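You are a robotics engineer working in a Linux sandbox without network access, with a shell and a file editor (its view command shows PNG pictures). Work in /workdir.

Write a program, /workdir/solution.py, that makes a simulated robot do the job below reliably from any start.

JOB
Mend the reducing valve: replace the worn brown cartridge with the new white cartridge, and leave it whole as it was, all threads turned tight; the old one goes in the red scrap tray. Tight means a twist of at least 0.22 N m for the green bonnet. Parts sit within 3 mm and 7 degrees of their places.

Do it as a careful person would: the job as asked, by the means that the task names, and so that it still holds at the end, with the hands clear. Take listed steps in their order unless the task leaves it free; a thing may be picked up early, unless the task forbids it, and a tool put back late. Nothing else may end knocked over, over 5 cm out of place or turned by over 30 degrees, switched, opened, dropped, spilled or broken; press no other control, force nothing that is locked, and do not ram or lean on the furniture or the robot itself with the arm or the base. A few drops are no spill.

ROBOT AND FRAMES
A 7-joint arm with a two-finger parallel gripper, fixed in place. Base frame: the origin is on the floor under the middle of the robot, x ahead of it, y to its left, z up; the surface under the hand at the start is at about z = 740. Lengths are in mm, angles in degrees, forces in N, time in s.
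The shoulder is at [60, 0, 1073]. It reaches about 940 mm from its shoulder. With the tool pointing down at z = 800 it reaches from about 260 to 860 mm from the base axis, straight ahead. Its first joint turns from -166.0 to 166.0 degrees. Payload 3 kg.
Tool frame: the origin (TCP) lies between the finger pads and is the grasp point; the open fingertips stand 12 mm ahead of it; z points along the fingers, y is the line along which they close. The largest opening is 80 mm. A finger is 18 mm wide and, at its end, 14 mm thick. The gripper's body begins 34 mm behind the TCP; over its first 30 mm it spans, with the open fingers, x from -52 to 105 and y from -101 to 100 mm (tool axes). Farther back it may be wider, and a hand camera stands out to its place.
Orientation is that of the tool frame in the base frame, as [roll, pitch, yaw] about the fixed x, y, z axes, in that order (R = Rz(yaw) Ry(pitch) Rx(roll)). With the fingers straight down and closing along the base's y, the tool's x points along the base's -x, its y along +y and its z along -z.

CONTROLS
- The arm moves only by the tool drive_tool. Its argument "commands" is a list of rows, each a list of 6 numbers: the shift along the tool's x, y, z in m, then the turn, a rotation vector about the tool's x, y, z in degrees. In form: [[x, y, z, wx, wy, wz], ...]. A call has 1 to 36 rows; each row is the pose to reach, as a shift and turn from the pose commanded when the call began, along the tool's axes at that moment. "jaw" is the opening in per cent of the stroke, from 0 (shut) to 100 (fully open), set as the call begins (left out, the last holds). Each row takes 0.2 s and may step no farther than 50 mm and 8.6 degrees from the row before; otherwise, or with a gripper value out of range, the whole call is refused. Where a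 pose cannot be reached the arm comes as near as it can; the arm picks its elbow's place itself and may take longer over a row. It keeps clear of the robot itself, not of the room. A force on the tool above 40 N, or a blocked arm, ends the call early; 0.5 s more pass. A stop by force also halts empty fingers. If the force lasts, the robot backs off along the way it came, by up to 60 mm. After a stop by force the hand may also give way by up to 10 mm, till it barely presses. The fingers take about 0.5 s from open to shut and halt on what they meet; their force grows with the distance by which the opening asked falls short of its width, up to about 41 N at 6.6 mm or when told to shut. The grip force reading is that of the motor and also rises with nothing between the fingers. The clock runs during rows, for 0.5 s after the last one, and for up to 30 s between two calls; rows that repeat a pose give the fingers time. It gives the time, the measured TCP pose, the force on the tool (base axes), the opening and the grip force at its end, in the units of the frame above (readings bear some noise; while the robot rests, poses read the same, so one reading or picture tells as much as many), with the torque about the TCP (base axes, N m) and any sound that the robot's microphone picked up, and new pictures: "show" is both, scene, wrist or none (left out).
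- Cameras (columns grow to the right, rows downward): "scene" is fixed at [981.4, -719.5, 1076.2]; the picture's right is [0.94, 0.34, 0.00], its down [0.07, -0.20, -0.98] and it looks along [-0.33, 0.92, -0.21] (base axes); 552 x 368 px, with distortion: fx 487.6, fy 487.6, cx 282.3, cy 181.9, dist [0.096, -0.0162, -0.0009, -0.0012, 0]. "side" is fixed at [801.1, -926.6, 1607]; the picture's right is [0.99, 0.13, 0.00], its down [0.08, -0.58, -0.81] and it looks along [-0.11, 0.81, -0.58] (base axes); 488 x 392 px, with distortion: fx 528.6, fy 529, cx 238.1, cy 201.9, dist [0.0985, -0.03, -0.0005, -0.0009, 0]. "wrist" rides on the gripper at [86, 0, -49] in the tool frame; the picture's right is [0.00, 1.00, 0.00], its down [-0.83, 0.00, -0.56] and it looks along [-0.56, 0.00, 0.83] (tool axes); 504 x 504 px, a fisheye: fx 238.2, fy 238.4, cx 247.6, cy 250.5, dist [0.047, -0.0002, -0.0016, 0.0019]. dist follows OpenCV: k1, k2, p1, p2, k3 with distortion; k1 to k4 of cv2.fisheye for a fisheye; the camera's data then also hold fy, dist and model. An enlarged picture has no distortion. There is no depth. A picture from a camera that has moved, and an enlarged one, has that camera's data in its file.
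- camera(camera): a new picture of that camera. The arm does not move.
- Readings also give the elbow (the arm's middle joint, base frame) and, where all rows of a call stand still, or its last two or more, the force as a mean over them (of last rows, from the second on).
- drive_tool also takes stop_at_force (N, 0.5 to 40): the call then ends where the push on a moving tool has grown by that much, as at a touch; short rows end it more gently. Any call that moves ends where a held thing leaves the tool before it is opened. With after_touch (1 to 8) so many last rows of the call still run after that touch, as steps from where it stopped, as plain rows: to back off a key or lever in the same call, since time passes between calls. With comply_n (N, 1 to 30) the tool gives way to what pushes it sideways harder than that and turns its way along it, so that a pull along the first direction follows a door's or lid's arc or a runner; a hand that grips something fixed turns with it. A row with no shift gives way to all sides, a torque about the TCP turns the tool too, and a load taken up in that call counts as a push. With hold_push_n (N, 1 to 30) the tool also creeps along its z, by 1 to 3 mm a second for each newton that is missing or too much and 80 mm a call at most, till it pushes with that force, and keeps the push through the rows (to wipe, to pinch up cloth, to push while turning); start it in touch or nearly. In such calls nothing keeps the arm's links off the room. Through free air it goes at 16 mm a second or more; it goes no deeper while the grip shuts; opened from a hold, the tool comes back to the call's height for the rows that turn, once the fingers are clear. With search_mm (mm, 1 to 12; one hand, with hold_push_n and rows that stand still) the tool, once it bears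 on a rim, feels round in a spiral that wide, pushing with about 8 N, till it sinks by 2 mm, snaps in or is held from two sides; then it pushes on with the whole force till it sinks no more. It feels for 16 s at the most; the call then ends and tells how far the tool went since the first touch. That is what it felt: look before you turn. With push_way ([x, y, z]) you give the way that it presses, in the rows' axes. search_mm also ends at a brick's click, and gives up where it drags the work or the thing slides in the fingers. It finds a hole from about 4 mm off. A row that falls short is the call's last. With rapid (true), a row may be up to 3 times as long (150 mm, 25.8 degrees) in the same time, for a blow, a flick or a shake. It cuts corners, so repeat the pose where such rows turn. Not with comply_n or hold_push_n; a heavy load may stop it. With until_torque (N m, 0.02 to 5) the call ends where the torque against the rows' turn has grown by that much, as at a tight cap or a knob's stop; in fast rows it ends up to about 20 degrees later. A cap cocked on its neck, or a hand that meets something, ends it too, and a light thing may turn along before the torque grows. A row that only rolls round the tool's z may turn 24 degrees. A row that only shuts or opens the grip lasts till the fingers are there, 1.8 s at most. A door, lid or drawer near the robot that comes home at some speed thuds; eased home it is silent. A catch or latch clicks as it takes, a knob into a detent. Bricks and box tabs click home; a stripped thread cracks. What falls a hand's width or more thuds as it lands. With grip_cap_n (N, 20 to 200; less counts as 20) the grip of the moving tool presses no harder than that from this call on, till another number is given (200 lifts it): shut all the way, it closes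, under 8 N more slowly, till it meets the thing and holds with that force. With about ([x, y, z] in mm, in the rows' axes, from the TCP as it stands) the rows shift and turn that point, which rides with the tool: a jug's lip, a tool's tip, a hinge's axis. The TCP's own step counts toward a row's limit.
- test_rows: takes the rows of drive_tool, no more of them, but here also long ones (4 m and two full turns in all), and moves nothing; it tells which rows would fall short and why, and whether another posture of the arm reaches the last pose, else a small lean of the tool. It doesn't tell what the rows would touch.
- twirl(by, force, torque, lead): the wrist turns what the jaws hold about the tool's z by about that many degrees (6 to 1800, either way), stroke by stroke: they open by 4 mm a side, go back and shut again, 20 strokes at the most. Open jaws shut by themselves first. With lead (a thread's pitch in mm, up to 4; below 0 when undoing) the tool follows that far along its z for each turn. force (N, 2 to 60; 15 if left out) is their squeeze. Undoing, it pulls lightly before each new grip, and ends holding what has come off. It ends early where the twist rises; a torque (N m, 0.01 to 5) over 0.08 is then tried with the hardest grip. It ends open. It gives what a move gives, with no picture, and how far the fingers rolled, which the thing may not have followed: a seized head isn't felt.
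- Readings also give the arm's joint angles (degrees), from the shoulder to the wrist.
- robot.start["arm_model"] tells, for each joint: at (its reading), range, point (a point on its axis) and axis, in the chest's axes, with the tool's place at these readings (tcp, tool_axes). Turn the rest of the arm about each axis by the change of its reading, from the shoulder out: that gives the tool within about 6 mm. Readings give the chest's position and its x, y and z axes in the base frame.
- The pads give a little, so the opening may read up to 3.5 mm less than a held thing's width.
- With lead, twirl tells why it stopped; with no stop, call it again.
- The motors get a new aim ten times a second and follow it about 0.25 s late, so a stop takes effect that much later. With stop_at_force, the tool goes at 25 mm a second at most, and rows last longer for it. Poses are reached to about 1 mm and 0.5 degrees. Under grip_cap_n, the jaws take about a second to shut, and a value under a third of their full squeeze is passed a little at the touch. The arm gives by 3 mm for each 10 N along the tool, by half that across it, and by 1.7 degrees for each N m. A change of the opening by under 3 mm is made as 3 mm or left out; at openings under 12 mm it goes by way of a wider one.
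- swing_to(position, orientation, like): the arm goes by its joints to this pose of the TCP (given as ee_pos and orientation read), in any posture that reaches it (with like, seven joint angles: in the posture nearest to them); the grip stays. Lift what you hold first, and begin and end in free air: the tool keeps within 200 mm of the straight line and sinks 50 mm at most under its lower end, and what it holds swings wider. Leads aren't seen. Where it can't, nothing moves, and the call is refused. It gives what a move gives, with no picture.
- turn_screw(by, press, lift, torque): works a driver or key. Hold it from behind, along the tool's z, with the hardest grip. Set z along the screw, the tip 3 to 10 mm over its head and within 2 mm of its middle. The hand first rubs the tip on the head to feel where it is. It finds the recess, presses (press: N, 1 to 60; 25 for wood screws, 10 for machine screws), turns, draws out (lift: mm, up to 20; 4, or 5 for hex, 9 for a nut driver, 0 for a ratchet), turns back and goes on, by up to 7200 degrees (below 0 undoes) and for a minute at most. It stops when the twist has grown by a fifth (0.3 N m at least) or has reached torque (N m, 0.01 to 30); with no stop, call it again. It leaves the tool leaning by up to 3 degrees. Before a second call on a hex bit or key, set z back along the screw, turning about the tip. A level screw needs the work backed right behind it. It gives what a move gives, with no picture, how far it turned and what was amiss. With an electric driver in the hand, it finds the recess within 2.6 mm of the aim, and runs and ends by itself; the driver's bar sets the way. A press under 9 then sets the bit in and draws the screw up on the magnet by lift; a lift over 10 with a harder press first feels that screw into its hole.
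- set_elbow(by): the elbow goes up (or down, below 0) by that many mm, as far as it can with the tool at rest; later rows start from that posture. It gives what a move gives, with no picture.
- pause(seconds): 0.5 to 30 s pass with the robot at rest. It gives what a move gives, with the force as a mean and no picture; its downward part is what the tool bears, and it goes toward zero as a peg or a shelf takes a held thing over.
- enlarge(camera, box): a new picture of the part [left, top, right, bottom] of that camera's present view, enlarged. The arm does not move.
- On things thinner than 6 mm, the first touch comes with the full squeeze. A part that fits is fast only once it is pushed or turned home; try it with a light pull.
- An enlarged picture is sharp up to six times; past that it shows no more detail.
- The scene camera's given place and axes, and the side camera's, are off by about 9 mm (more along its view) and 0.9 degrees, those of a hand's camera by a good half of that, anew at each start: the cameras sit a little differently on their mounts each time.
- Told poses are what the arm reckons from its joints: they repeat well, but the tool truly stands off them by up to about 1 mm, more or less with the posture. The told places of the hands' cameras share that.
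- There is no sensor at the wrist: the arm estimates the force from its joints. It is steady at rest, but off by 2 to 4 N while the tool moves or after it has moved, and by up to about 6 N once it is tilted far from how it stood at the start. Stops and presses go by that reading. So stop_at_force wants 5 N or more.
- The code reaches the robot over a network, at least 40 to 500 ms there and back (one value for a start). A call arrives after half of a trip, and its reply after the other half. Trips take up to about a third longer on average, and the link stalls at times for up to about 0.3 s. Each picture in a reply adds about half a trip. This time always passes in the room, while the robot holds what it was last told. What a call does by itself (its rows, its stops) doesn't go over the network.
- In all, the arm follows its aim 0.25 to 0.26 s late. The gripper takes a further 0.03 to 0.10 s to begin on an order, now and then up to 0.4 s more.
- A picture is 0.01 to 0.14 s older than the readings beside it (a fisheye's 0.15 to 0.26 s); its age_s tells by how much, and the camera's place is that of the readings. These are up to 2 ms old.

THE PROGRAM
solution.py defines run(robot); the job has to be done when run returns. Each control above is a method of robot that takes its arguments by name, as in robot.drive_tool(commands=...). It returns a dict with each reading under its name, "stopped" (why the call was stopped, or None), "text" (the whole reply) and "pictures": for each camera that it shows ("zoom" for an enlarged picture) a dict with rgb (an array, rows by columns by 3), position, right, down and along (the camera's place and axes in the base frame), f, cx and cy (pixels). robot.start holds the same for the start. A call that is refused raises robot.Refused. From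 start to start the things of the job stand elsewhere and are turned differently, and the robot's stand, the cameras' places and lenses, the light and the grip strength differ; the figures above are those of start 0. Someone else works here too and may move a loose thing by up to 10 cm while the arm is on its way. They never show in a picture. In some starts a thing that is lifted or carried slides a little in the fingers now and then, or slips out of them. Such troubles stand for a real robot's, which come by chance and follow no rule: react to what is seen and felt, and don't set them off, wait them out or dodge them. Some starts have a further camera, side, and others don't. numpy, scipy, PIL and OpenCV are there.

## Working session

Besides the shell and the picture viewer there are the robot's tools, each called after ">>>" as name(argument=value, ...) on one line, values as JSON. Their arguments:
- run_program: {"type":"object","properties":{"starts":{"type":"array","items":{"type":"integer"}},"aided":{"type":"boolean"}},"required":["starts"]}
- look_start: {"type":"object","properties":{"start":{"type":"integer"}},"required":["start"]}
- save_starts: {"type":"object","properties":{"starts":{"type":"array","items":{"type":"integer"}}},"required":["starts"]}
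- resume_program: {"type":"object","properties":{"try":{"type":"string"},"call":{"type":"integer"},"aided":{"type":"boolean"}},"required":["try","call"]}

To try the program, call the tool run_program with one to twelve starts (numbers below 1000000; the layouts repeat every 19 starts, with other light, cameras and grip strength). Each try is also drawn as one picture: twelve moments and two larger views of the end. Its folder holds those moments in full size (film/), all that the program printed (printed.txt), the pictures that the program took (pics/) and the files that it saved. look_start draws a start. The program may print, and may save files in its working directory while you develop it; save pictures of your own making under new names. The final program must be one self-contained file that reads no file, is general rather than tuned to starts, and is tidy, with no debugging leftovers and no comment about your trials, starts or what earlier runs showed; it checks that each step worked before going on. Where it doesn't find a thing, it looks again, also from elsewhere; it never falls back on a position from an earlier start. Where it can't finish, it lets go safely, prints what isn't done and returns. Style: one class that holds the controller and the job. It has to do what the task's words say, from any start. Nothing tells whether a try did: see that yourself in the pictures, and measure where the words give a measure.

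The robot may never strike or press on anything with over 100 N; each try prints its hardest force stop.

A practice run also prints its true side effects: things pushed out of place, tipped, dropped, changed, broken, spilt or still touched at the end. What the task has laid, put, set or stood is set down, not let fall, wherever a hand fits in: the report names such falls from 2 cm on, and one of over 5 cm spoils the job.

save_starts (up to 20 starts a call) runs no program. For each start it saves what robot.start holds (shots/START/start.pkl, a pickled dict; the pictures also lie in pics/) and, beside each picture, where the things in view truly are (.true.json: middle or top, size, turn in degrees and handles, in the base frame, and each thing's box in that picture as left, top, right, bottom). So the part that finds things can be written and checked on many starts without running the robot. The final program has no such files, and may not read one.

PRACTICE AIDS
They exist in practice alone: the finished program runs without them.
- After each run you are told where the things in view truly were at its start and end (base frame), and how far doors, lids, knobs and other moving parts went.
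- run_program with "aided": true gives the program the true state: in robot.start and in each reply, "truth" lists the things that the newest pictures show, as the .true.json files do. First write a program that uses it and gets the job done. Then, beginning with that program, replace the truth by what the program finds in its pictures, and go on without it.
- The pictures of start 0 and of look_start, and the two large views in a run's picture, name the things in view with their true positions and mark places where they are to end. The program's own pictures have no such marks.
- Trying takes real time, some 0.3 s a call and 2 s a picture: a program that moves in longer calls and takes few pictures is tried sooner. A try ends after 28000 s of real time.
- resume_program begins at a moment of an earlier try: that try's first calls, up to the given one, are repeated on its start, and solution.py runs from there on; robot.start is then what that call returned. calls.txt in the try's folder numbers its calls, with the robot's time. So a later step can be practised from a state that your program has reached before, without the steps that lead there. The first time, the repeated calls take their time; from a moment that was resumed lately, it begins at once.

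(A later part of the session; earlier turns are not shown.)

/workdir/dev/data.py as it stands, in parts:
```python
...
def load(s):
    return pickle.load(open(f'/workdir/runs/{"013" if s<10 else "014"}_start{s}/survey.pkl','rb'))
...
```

View /workdir/pics/m.png

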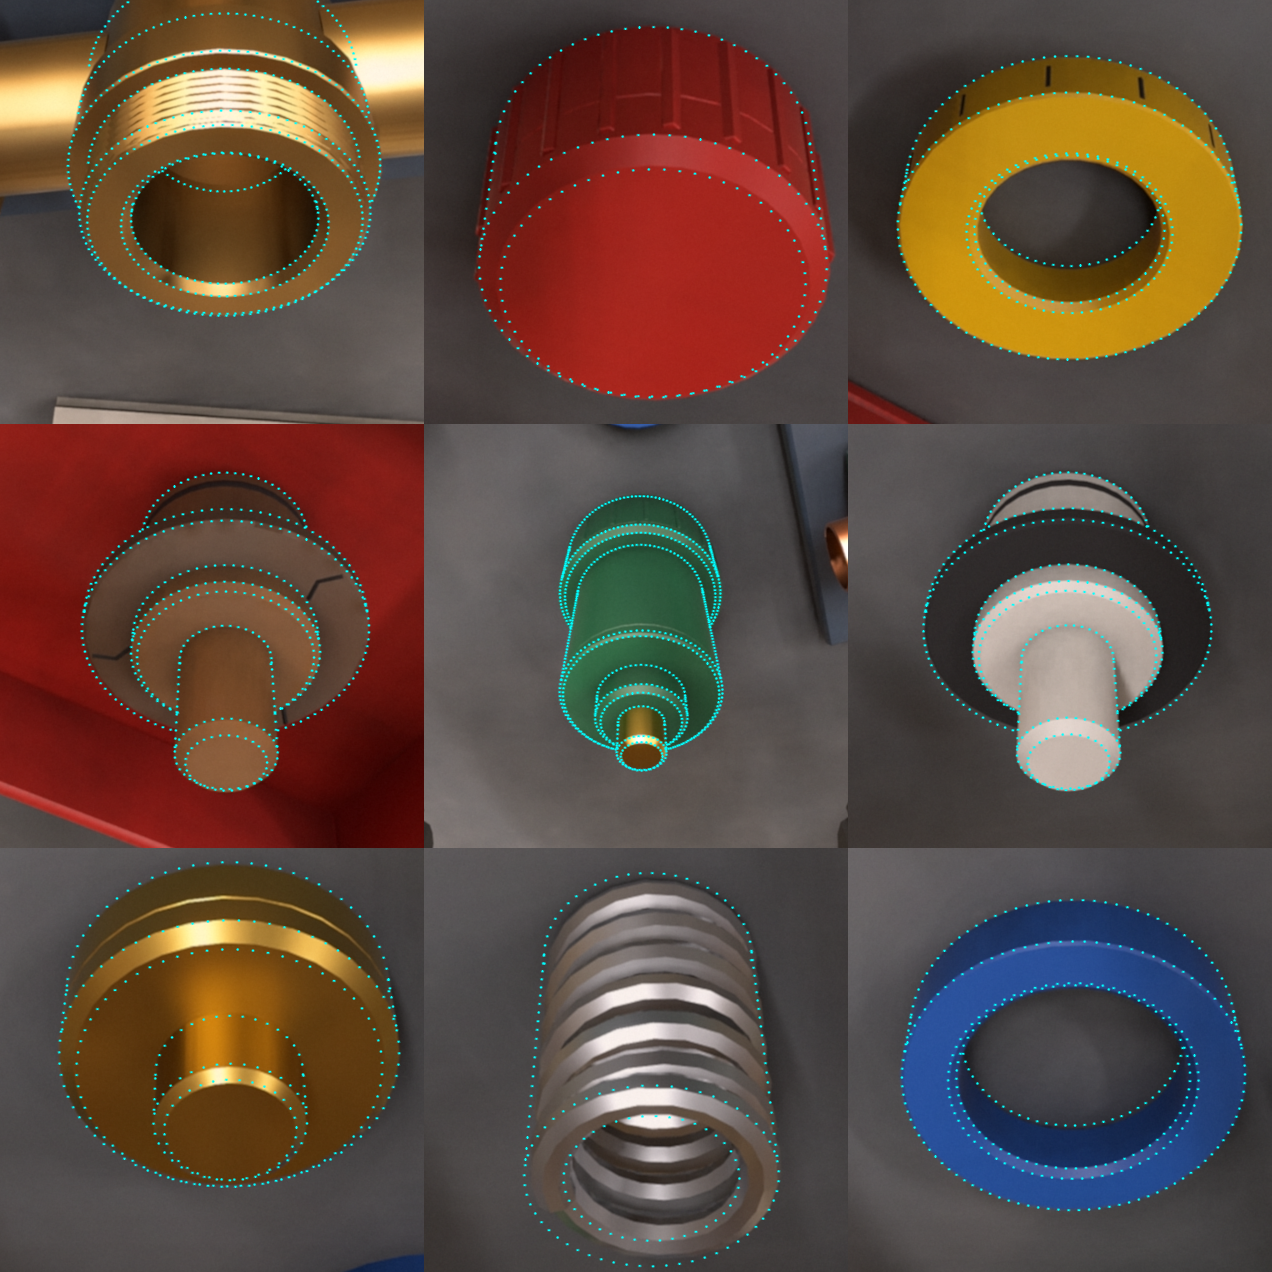

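```bash
cd /workdir; ls; cat dev/explib.py; cat dev/data.py
```

```text
dev
pics
runs
shots
solution.py
start0
import numpy as np, pickle
from scipy.spatial.transform import Rotation as Rot
np.set_printoptions(precision=2, suppress=True, linewidth=160)
def down(yaw=0.0, tilt=0.0):
    # yaw 0: tool x along base -x
    return (Rot.from_euler('z', yaw, degrees=True)*Rot.from_euler('y', -tilt, degrees=True)).as_matrix() @ np.diag([-1.,1.,-1.])
class X:
    def __init__(s, robot):
        s.r=robot; s.last=robot.start; s.T={}; s.note(robot.start)
    def note(s, o, tag=None):
        if 'ee_pos' in o:
            s.last=o; s.p=np.array(o['ee_pos']); s.R=Rot.from_euler('xyz',o['orientation'],degrees=True).as_matrix()
        for t in o.get('truth',[]) or []:
            if 'centre' in t: s.T[t['name']]=t
        if tag:
            extra=[l for l in o['text'].split('\n') if not l.split(':')[0] in ('time','ee_pos','orientation','force','moment','finger_gap','finger_force','joint angles','elbow','chest position','chest axes')]
            print(tag,'t',o.get('time'),'p',o.get('ee_pos'),'o',o.get('orientation'),'F',o.get('force'),'M',o.get('moment'),'gap',o.get('finger_gap'),o.get('finger_force'),'q',o.get('joint angles'),'|',o['stopped'],extra)
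        return o
    def go(s,p=None,R=None,step=40,deg=8,tag='go',hold=0,**kw):
        p=s.p if p is None else np.array(p,float); R=s.R if R is None else R
        d=s.R.T@(p-s.p); w=Rot.from_matrix(s.R.T@R).as_rotvec(degrees=True)
        n=int(max(1,np.ceil(np.linalg.norm(d)/step),np.ceil(np.linalg.norm(w)/deg)))
        rows=[list(d*k/n/1000)+list(w*k/n) for k in range(1,n+1)]
        rows+= [rows[-1]]*hold
        return s.note(s.r.drive_tool(commands=rows,**kw),tag)
    def rel(s,d,step=40,tag='rel',hold=0,**kw):
        return s.go(s.p+np.array(d,float),None,step=step,tag=tag,hold=hold,**kw)
    def jaw(s,mm,n=1,**kw):
        return s.note(s.r.drive_tool(commands=[[0]*6]*n,jaw=mm/0.8,**kw),'jaw')
    def pic(s,cam='wrist'):
        return s.note(s.r.camera(camera=cam))['pictures'][cam]
    def proj(s,c,P):
        v=np.array(P,float)-c['position']; x,y,z=v@c['right'],v@c['down'],v@c['along']
        if c.get('model')=='fisheye':
            r=np.hypot(x,y); t=np.arctan2(r,z); k=c['dist']; td=t*(1+k[0]*t**2+k[1]*t**4+k[2]*t**6+k[3]*t**8)
            return np.array([c['cx']+c['f']*td*x/r,c['cy']+c['fy']*td*y/r])
        return np.array([c['cx']+c['f']*x/z,c['cy']+c['f']*y/z])
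    def zoom(s,P,size,cam='wrist',c=None):
        c=c or s.pic(cam); u=s.proj(c,P); h=c['f']*size/2/np.linalg.norm(np.array(P)-c['position'])
        box=[int(u[0]-h),int(u[1]-h),int(u[0]+h),int(u[1]+h)]
        o=s.r.enlarge(camera=cam,box=box); s.note(o); z=o['pictures']['zoom']
        print('zoom',cam,box,o['text'],{k:v for k,v in z.items() if k!='rgb'})
        return z
    def truth(s):
        for k,t in s.T.items(): print('   ',k,t['centre'],t['size'],t['yaw'],t['tilt'],t['foot_top_z'])
class Y(X):
    """tracks the commanded pose"""
    def __init__(s,robot):
        super().__init__(robot); s.cp,s.cR=s.p.copy(),s.R.copy()
    def sync(s): s.cp,s.cR=s.p.copy(),s.R.copy()
    def go(s,p=None,R=None,step=40,deg=8,tag='go',hold=0,**kw):
        p=s.cp if p is None else np.array(p,float); R=s.cR if R is None else R
        d=s.cR.T@(p-s.cp); w=Rot.from_matrix(s.cR.T@R).as_rotvec(degrees=True)
        n=int(max(1,np.ceil(np.linalg.norm(d)/step),np.ceil(np.linalg.norm(w)/deg)))
        rows=[list(d*k/n/1000)+list(w*k/n) for k in range(1,n+1)]
        rows+= [rows[-1]]*hold
        o=s.note(s.r.drive_tool(commands=rows,**kw),tag)
        if o['stopped']: s.sync()
        else:
            s.cp,s.cR=p.copy(),R.copy()
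            print('    err',s.p-p,Rot.from_matrix(s.R@R.T).as_rotvec(degrees=True))
        return o
    def rel(s,d,step=40,tag='rel',hold=0,**kw):
        return s.go(s.cp+np.array(d,float),None,step=step,tag=tag,hold=hold,**kw)
import pickle, numpy as np, cv2
def load(s):
    return pickle.load(open(f'/workdir/runs/{"013" if s<10 else "014"}_start{s}/survey.pkl','rb'))
def project(c,P):
    v=np.asarray(P,float)-c['position']; x,y,z=v@c['right'],v@c['down'],v@c['along']
    if c.get('model')=='fisheye':
        r=np.hypot(x,y)+1e-9; t=np.arctan2(r,z); k=c['dist']; s=t*(1+k[0]*t**2+k[1]*t**4+k[2]*t**6+k[3]*t**8)/r
        return np.stack([c['cx']+c['f']*s*x,c['cy']+c['fy']*s*y],-1)
    return np.stack([c['cx']+c['f']*x/z,c['cy']+c['f']*y/z],-1)
```

```bash
cd /workdir; cat dev/fitdev.py; cat dev/v2.py; cat dev/pp.sh; cat dev/mont.py; ls runs | head -80
```

```text
import numpy as np, cv2, json
from scipy.spatial.transform import Rotation
from PIL import Image
def mkview(c,rgb=None):
    rgb=c['rgb'] if rgb is None else rgb
    v=dict(c); v['rgb']=rgb; v['position']=np.array(c['position'],float); v['axes']=np.array([c['right'],c['down'],c['along']],float).T
    v['axes']=Rotation.from_matrix(v['axes']).as_matrix()
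    v['lab']=cv2.GaussianBlur(cv2.cvtColor(np.ascontiguousarray(rgb),cv2.COLOR_RGB2LAB).astype(np.float32),(0,0),1.0)
    return v
def fromfile(p):
    return mkview(json.load(open(p+'.json')),np.array(Image.open(p+'.png').convert('RGB')))
def project(v,P):
    q=(P-v['position'])@v['axes']
    return np.array([v['cx'],v['cy']])+v['f']*q[...,:2]/q[...,2:]
def sample(img,u):
    u=u.astype(np.float32); f=u.reshape(-1,u.shape[-2],2)
    o=cv2.remap(img,f[...,0],f[...,1],cv2.INTER_LINEAR,borderMode=cv2.BORDER_REPLICATE)
    return o.reshape(u.shape[:-1]+img.shape[2:])
def outline(profs,eye):
    """profs: list of (n,2) arrays; returns pts, tangents, ids"""
    ras=np.zeros((4*260,4*64),np.uint8)
    for p in profs: cv2.fillPoly(ras,[np.round((p+[0,30])*4).astype(np.int32)],1)
    ras=cv2.erode(ras,np.ones((3,3),np.uint8))
    P=[];T=[];I=[]; az=np.arctan2(eye[1],eye[0]); rho=np.hypot(*eye[:2])
    for k,p in enumerate(profs):
        for j,(r,z) in enumerate(p):
            if r>0:
                a=np.linspace(0,2*np.pi,int(r*4)+8,endpoint=False)
                P.append(np.c_[r*np.cos(a),r*np.sin(a),a*0+z]);T.append(np.c_[-np.sin(a),np.cos(a),0*a]);I+= [(k,j,0)]*len(a)
            r2,z2=p[(j+1)%len(p)]
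            if r>0 and r==r2 and z2-z>2 and rho>r:
                zz=np.arange(z+1,z2,1.5)
                for s in (-1,1):
                    a=az+s*np.arccos(r/rho)
                    P.append(np.c_[zz*0+r*np.cos(a),zz*0+r*np.sin(a),zz]);T.append(np.tile([0,0,1.],(len(zz),1)));I+=[(k,j,1)]*len(zz)
    P=np.vstack(P);T=np.vstack(T);I=np.array(I)
    d=eye-P; d/=np.linalg.norm(d,axis=1)[:,None]
    S=P[:,None]+d[:,None]*np.arange(0.8,110,0.8)[None,:,None]
    ri=np.clip(np.round(np.hypot(S[...,0],S[...,1])*4).astype(int),0,255); zi=np.clip(np.round((S[...,2]+30)*4).astype(int),0,1039)
    ok=~ras[zi,ri].any(1)
    return P[ok],T[ok],I[ok]
def scan(v,W,TW,reach):
    u=project(v,W); t=project(v,W+0.1*TW)-u; t/=np.linalg.norm(t,axis=1)[:,None]+1e-9; n=np.c_[t[:,1],-t[:,0]]
    off=np.arange(-reach-1,reach+1.01,0.5)
    line=sum(sample(v['lab'],(u+s*t)[:,None]+n[:,None]*off[None,:,None]) for s in (-1.5,0,1.5))/3
    g=np.linalg.norm(line[:,4:]-line[:,:-4],axis=2)/2
    inside=(u>3).all(1)&(u<500).all(1)
    return u,n,off[2:-2],g*inside[:,None]
def match(off,g,sig):
    peak=np.zeros_like(g,bool); peak[:,1:-1]=(g[:,1:-1]>=g[:,:-2])&(g[:,1:-1]>g[:,2:])
    w=peak*g**2/(g**2+9)*np.exp(-0.5*(off/sig)**2)
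    k=w.argmax(1).clip(1,len(off)-2); i=np.arange(len(g))
    a,b,c=g[i,k-1],g[i,k],g[i,k+1]
    return off[k]+0.5*np.clip(0.5*(a-c)/np.minimum(a-2*b+c,-1e-6),-.5,.5),w[i,k]
def fit(views,profs_of,place,sigma,widths=(2.5,1.5,1,0.6,0.4,0.3,0.3),q=None,mask=None):
    sigma=np.array(sigma,float); q=np.zeros(len(sigma)) if q is None else np.array(q,float)
    for wd in widths:
        H=np.diag(1/sigma**2); b=-q/sigma**2; sc=[]
        for iv,v in enumerate(views):
            o,A=place(q,iv); pr=profs_of(q)
            P,T,I=outline(pr,(v['position']-o)@A)
            if mask: m=mask(iv,o+P@A.T,I); P,T,I=P[m],T[m],I[m]
            px=v['f']/((o+A@P.mean(0)-v['position'])@v['axes'][:,2])
            u,n,off,g=scan(v,o+P@A.T,T@A.T,int(3*wd*px)+2)
            e,w=match(off,g,wd*px); sc.append(w.mean())
            J=[]
            for k in range(len(q)):
                q2=q.copy(); q2[k]+=0.01; o2,A2=place(q2,iv); p2=profs_of(q2); P2=P
                if p2 is not pr:
                    D=np.array([p2[a][j]-pr[a][j] for a,j,_ in I]); r=np.hypot(P[:,0],P[:,1])
                    P2=np.c_[P[:,:2]*(1+D[:,0]/r)[:,None],P[:,2]+D[:,1]*(I[:,2]==0)]
                J.append(((project(v,o2+P2@A2.T)-u)*n).sum(1)/0.01/px)
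            J=np.array(J).T; w=w/wd**2/4
            H+=J.T@(J*w[:,None]); b+=J.T@(w*e/px)
        q=q+np.linalg.solve(H,b)
    return q,sc,np.sqrt(np.diag(np.linalg.inv(H)))
def draw(v,profs,o,A,k=1):
    P,T,I=outline(profs,(v['position']-o)@A); u=project(v,o+P@A.T)
    im=cv2.resize(v['rgb'],None,fx=k,fy=k,interpolation=cv2.INTER_CUBIC)
    for a in (u+0.5)*k-0.5: cv2.circle(im,(int(a[0]*16),int(a[1]*16)),10,(0,255,255),-1,cv2.LINE_AA,4)
    return im
def corrected(v,m):
    w=dict(v); w['position']=v['position']+v['axes']@m[:3]; w['axes']=v['axes']@Rotation.from_rotvec(m[3:6],degrees=True).as_matrix(); return w
def told(v,m,o,A=np.eye(3)):
    w=corrected(v,m); R=v['axes']@w['axes'].T
    return v['position']+R@(o-w['position']),R@A
from fitdev import *; from data import load
np.set_printoptions(precision=2,suppress=True,linewidth=170)
A=lambda p,z=0: np.array(p,float)+[0,z]
bon=A([(0,0),(28.5,0),(28.5,26),(26.5,28),(22.2,28),(22.2,77),(21.2,78),(12,78),(12,85.5),(10.5,87),(6,87),(6,97),(5,98),(0,98)],66)
ring=A([(13,0),(23.3,0),(23.3,9),(13,9)],144)
knob=A([(0,0),(16.5,0),(16.5,17.8),(14.3,20),(0,20)],154)
profs=[bon,ring,knob]
ims=[]
for s in range(19):
    d=load(s); vs=[mkview(e['cam']) for e in d['D'][3:]]
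    V=np.array(d['T']['red setting knob']['centre'][:2]+[749.])
    q,sc,sd=fit(vs,lambda q:profs,lambda q,i:told(vs[i],q[2:],V+[q[0],q[1],0]),[5,5,4,4,4,.6,.6,.6],widths=(4,3,2.5,2,1.5,1.5,1,1,0.6,0.4,0.3,0.3))
    res=[fit([corrected(v,q[2:])],lambda q:profs,lambda p,i:(V+[q[0],q[1],0]+p,np.eye(3)),[3,3,3],widths=(.6,.4,.3,.3))[0] for v in vs]
    print(s,q,np.array(sc),np.abs(res).max(0))
    if s==3:
        np.save('cal3.npy',q)
        ims=[draw(corrected(v,q[2:]),profs,V+[q[0],q[1],0],np.eye(3),1.5) for v in (vs[0],vs[2])]
Image.fromarray(np.hstack(ims)).save('/workdir/pics/m.png')
#!/bin/bash
# print a run's log compactly
sed -E "s/\"joints allow[^\"]*\"//; s/ q \[[^]]*\]//; s/\{'position.*//; s/it has an f.*//" $1/printed.txt | cut -c1-${2:-220}
import sys
from PIL import Image, ImageDraw
def mont(files,out,cols=3,size=500):
    rows=(len(files)+cols-1)//cols
    ims=[Image.open(f).convert('RGB') for f in files]
    for i,m in enumerate(ims):
        k=size/max(m.size); ims[i]=m.resize((int(m.width*k),int(m.height*k)),Image.LANCZOS)
    h=max(m.height for m in ims)
    M=Image.new('RGB',(cols*size,rows*h))
    for i,m in enumerate(ims):
        ImageDraw.Draw(m).text((3,3),files[i].split('/')[-1],fill=(255,255,0))
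        M.paste(m,((i%cols)*size,(i//cols)*h))
    M.save(out)
if __name__=='__main__':
    mont(sys.argv[4:],sys.argv[1],int(sys.argv[2]),int(sys.argv[3]))
001_start0
003_start3
004_start3
005_start3
006_start3
007_start3
008_start3
009_start3
010_start3
011_start3
012_start3
013_start0
013_start1
013_start2
013_start3
013_start4
013_start5
013_start6
013_start7
013_start8
013_start9
014_start10
014_start11
014_start12
014_start13
014_start14
014_start15
014_start16
014_start17
014_start18
015_start3
```

View /workdir/start0/pics/000_scene.png

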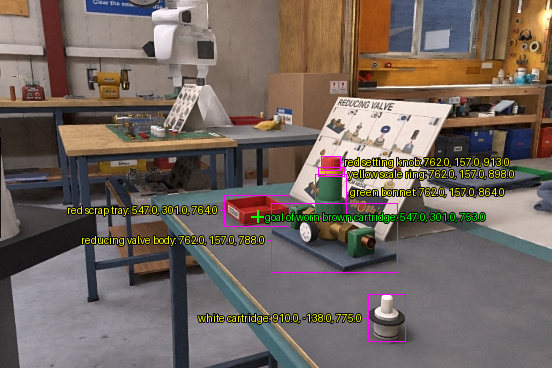

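```bash
cd /workdir/dev; cat > m1.py <<'E'
from data import load
import numpy as np
from PIL import Image
ims=[]
for s in (0,8):
    d=load(s); ims.append(np.hstack([e['cam']['rgb'] for e in d['D'][:3]]))
Image.fromarray(np.vstack(ims)).save('/workdir/pics/m.png')
d=load(0)
for k,t in d['T'].items(): print(k,t)
print(d['D'][0]['cam'].keys(), d['D'][0]['p'], d['D'][0]['q'])
E
python3 m1.py; cat e12.py | head -60
```

```text
reducing valve body {'name': 'reducing valve body', 'centre': [762.0, 157.0, 788.0], 'size': [240.0, 120.0, 78.0], 'yaw': -39.0, 'tilt': 0, 'foot_top_z': [749.0, 827.0]}
white cartridge {'name': 'white cartridge', 'centre': [910.0, -138.0, 775.0], 'size': [45.0, 45.0, 52.0], 'yaw': -7.0, 'tilt': 0, 'foot_top_z': [749.0, 801.0]}
yellow scale ring {'name': 'yellow scale ring', 'centre': [762.0, 157.0, 898.0], 'size': [47.0, 47.0, 9.0], 'yaw': -39.0, 'tilt': 0, 'foot_top_z': [893.0, 902.0]}
green bonnet {'name': 'green bonnet', 'centre': [762.0, 157.0, 864.0], 'size': [58.0, 58.0, 98.0], 'yaw': -39.0, 'tilt': 0, 'foot_top_z': [815.0, 913.0]}
red setting knob {'name': 'red setting knob', 'centre': [762.0, 157.0, 913.0], 'size': [34.0, 34.0, 20.0], 'yaw': -39.0, 'tilt': 0, 'foot_top_z': [903.0, 923.0]}
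red scrap tray {'name': 'red scrap tray', 'centre': [547.0, 301.0, 764.0], 'size': [130.0, 110.0, 30.0], 'yaw': -45.0, 'tilt': 0, 'foot_top_z': [749.0, 779.0]}
grey kitting board {'name': 'grey kitting board', 'centre': [806.0, 179.0, 744.0], 'size': [860.0, 530.0, 9.0], 'yaw': -45.0, 'tilt': 0, 'foot_top_z': [740.0, 749.0]}
leaflet {'name': 'leaflet', 'centre': [775.0, 432.0, 882.0], 'size': [420.0, 193.0, 265.0], 'yaw': -45.0, 'tilt': 0, 'foot_top_z': [749.0, 1014.0]}
dict_keys(['position', 'right', 'down', 'along', 'f', 'cx', 'cy', 'fy', 'dist', 'model', 'age_s', 'rgb']) [ 413.9  353.9 1120. ] [40.9, -9.9, 3.9, 122.5, 0.6, 67.7, -0.5]
def run(robot):
    x=Y(robot); x.pic('side'); D={}
    x.go([585,192,940],jaw=100)
    for name in ('reducing valve body','red setting knob','yellow scale ring','worn brown cartridge','green bonnet','white cartridge','brass spring cup','steel spring','blue slip ring'):
        t=x.T[name]; c=np.array(t['centre']); top=t['foot_top_z'][1]; size=max(t['size'][0],t['size'][2])*1.45
        if 'body' in name: c[2]=820; size=80
        az=np.degrees(np.arctan2(c[1],c[0]-60)); D[name]=dict(T=t,V=[])
        z=max(top+35,828)
        x.go([x.cp[0],x.cp[1],900])
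        for k,(back,dy) in enumerate(((75,0),(25,-30),(-10,30),(-60,0))):
            R=down(az+dy); P=np.array([c[0],c[1],z])-back*R[:,0]
            if np.hypot(P[0]-60,P[1])>780: P=np.array([c[0],c[1],z])
            if min(np.hypot(*(P[:2]-[740,99])),np.hypot(*(P[:2]-[585,192])))<70: P[2]=max(P[2],865)
            x.go([P[0],P[1],900],R)
            x.go(P,R,hold=1)
            D[name]['V'].append(x.zoom(c,size))
        D[name]['S']=[x.zoom(c,size*1.2,cam) for cam in ('scene',)]
    x.go([x.cp[0],x.cp[1],900])
    x.go([585,100,960],down(18),hold=1)
    D['hand']=[x.zoom([585,100,1040],420,cam) for cam in ('scene','side')]
    D['handpose']=(x.p,x.R)
    pickle.dump(D,open('parts.pkl','wb'))
```

View /workdir/pics/m.png

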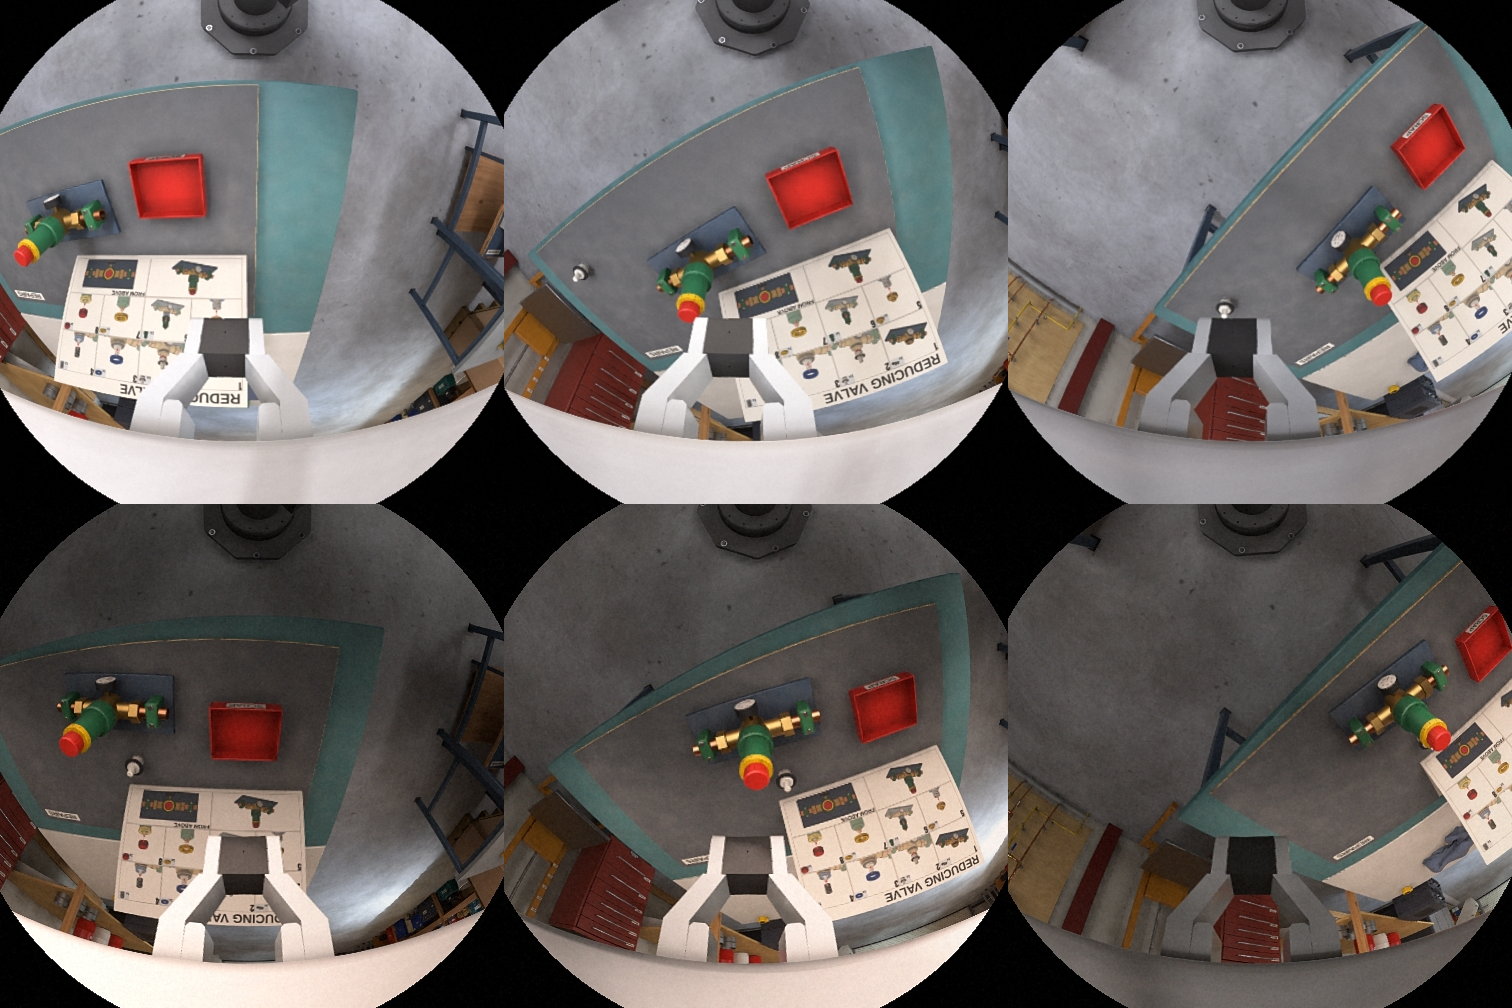

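```bash
cd /workdir; ls runs/007_start3/pics | grep png | tr '\n' ' '; echo; ls runs/009_start3/pics | grep png | tr '\n' ' '; python3 dev/mont.py pics/m.png 6 320 $(ls runs/007_start3/pics/*zoom.png | tail -24)
```

```text
103_wrist.png 104_zoom.png 109_wrist.png 110_zoom.png 115_wrist.png 116_zoom.png 123_wrist.png 124_zoom.png 125_scene.png 126_zoom.png 133_wrist.png 134_zoom.png 142_wrist.png 143_zoom.png 149_wrist.png 151_zoom.png 152_scene.png 153_zoom.png 160_wrist.png 161_zoom.png 169_wrist.png 170_zoom.png 176_wrist.png 177_zoom.png 178_scene.png 179_zoom.png 186_wrist.png 187_zoom.png 195_wrist.png 196_zoom.png 202_wrist.png 203_zoom.png 204_scene.png 205_zoom.png 212_wrist.png 213_zoom.png 217_wrist.png 218_zoom.png 
224_zoom.png 225_side.png 229_wrist.png 230_zoom.png 237_wrist.png 238_zoom.png 240_wrist.png 241_zoom.png 244_wrist.png 245_zoom.png 250_wrist.png 251_zoom.png 257_wrist.png 258_zoom.png 260_wrist.png 261_zoom.png 264_wrist.png 265_zoom.png 270_wrist.png 271_zoom.png 277_wrist.png 278_zoom.png 280_wrist.png 281_zoom.png 284_wrist.png 285_zoom.png 290_wrist.png 291_zoom.png 297_wrist.png 298_zoom.png 300_wrist.png 301_zoom.png 304_wrist.png 305_zoom.png 310_wrist.png 311_zoom.png 317_wrist.png 318_zoom.png 320_wrist.png 321_zoom.png 
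```

View /workdir/pics/m.png

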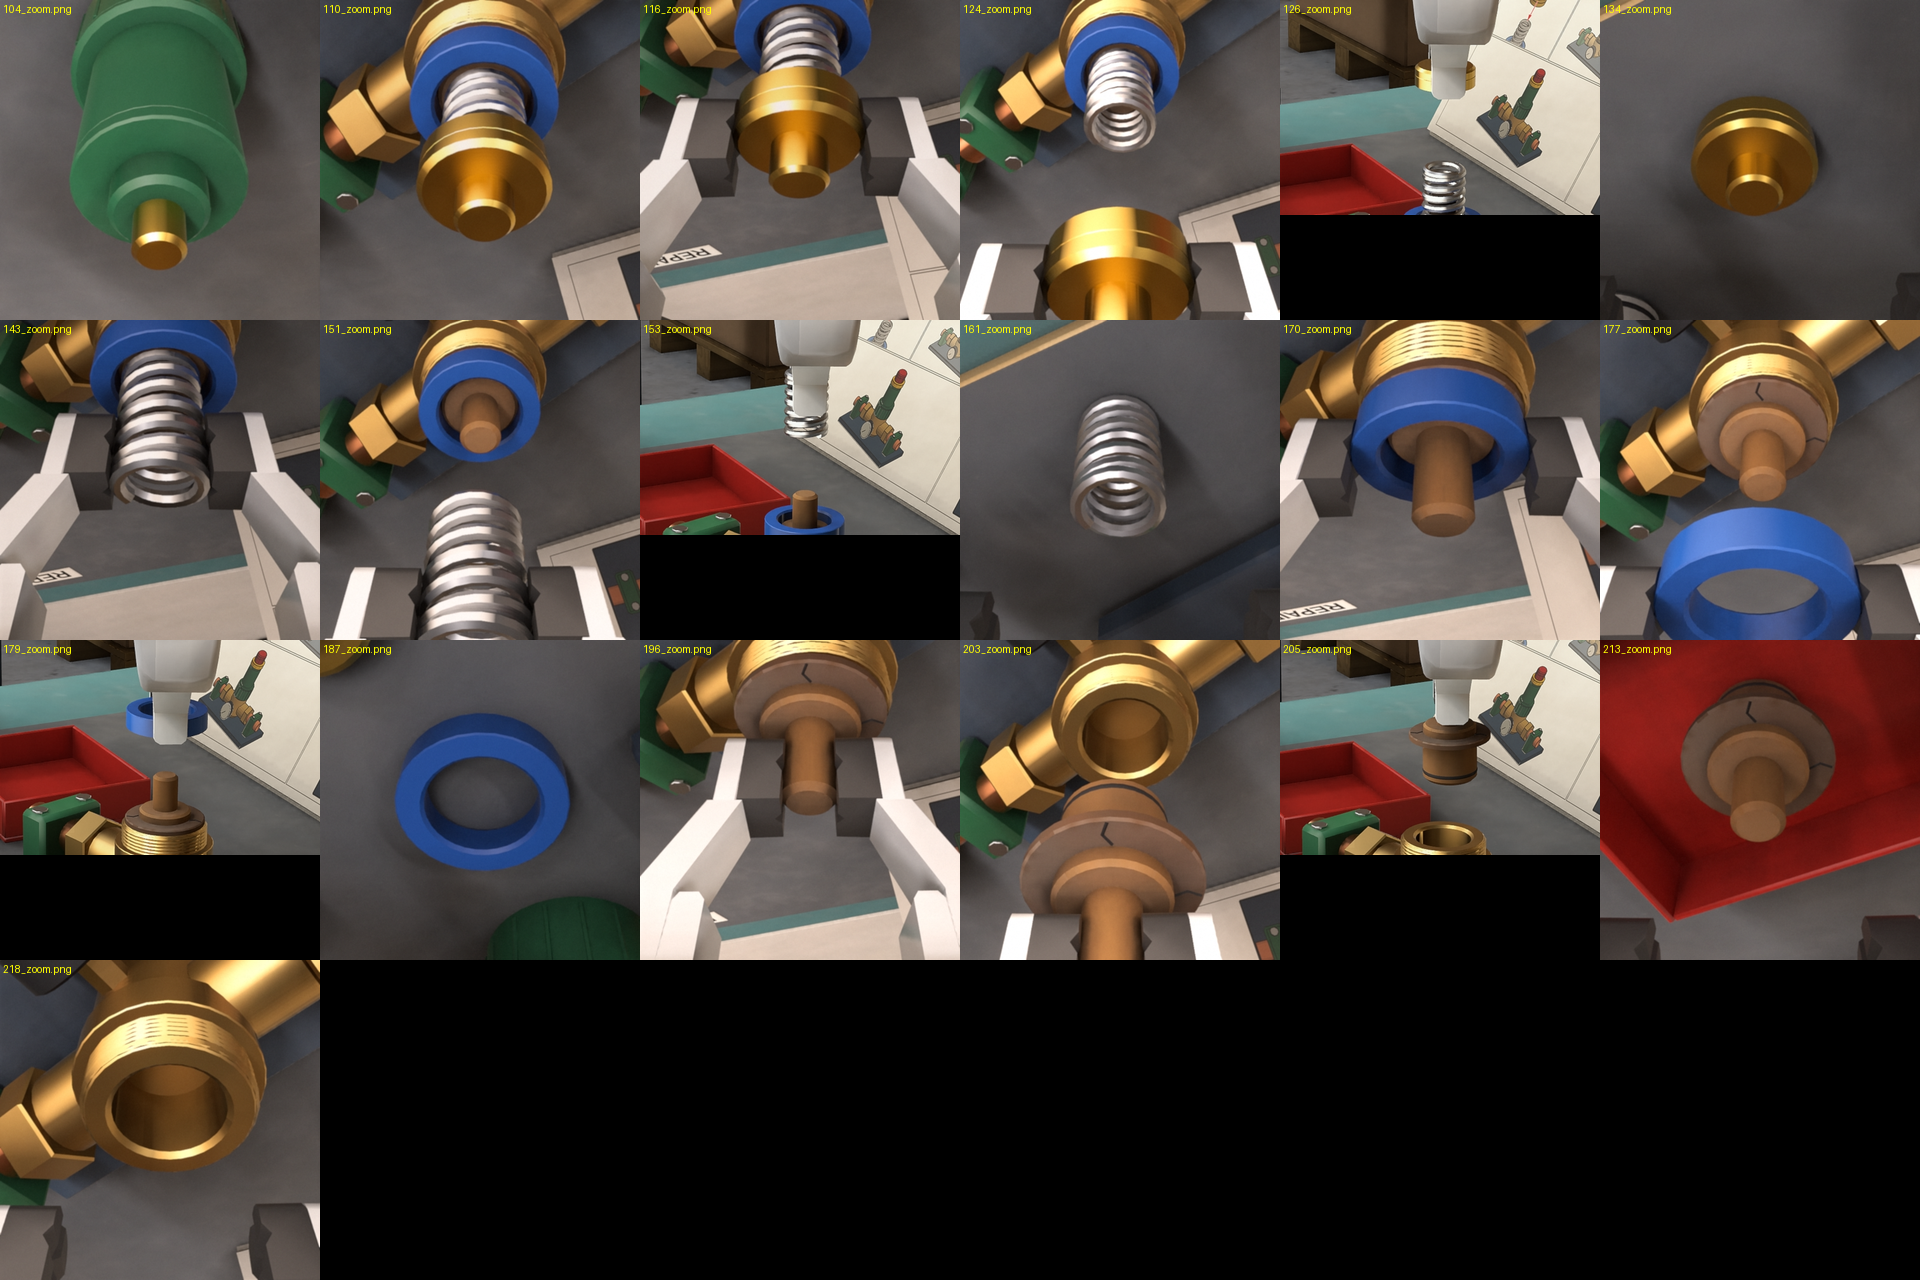

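```bash
cd /workdir; ls dev; grep -l twirl runs/*/printed.txt; for r in 005 006 011 012; do echo == $r; grep -v '^zoom' runs/${r}_start3/printed.txt | grep -i -B1 -A1 'twirl' | cut -c1-520 | head -14; done
```

```text
cal3.npy
data.py
e1.py
e10.py
e11.py
e12.py
e2.py
e3.py
e4.py
e5.py
e6.py
e7.py
e8.py
e9.py
explib.py
fitdev.py
m1.py
mont.py
pp.sh
v1.py
v2.py
v3.py
runs/004_start3/printed.txt
runs/005_start3/printed.txt
runs/012_start3/printed.txt
== 005
twirl t 191.4 p [584.1, 193.0, 901.0] o [179.9, 1.0, 69.1] F [0.6, 0.1, -0.9] M [0.13, 0.05, -0.17] gap 43.0 33.0 q [-29.2, 24.9, 50.4, 123.6, -28.9, 44.3, -208.9] | it has come off its thread and is still held ['fingers rolled: -770.0', 'strokes: 5', 'stopped: it has come off its thread and is still held']
    reducing valve body [585.0, 192.0, 788.0] [240.0, 120.0, 78.0] -32.0 0 [749.0, 827.0]
== 006
== 011
== 012
    err [ 0.1  0.  -0.1] [0.1  0.17 0.2 ]
S twirl t 612.8 p [583.9, 193.6, 883.3] o [180.0, 0.0, 178.6] F [-0.3, 0.8, 0.1] M [-0.04, -0.21, -0.06] gap 66.5 0.0 q [15.0, 17.8, 5.2, 125.5, -2.7, 36.8, 23.5] | the twist at the wrist rose to the torque asked for ['mean force: [-0.38, 0.82, 0.29]', 'stops so far: 1, the hardest at 66 N', 'fingers rolled: 111.0', 'strokes: 3', 'stopped: the twist at the wrist rose to the torque asked for']
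S {'name': 'green bonnet', 'centre': [585.0, 193.0, 864.0], 'size': [58.0, 58.0, 98.0], 'yaw': 153.0, 'tilt': 0, 'foot_top_z': [815.0, 913.0]} -32.0
S twirl t 625.6 p [583.9, 193.5, 883.3] o [180.0, 0.1, 173.7] F [-0.5, 0.4, 1.4] M [0.03, -0.05, -0.14] gap 66.6 0.0 q [15.8, 17.8, 4.5, 125.5, -2.4, 36.7, 28.2] | the twist at the wrist rose to the torque asked for ['mean force: [-0.76, 0.42, 1.14]', 'stops so far: 1, the hardest at 66 N', 'fingers rolled: 1.0', 'strokes: 2', 'stopped: the twist at the wrist rose to the torque asked for']
S {'name': 'green bonnet', 'centre': [585.0, 192.0, 864.0], 'size': [58.0, 58.0, 98.0], 'yaw': 149.0, 'tilt': 0, 'foot_top_z': [815.0, 913.0]} -32.0
S twirl t 638.9 p [584.1, 193.4, 883.3] o [-180.0, 0.1, 162.1] F [-0.3, 0.7, 0.5] M [0.08, -0.05, -0.05] gap 66.6 0.1 q [17.5, 17.8, 2.7, 125.5, -1.5, 36.6, 39.2] | the twist at the wrist rose to the torque asked for ['mean force: [-0.36, 0.86, 0.55]', 'stops so far: 1, the hardest at 66 N', 'fingers rolled: 1.0', 'strokes: 2', 'stopped: the twist at the wrist rose to the torque asked for']
S {'name': 'green bonnet', 'centre': [585.0, 192.0, 864.0], 'size': [58.0, 58.0, 98.0], 'yaw': 147.0, 'tilt': 0, 'foot_top_z': [815.0, 913.0]} -32.0
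```

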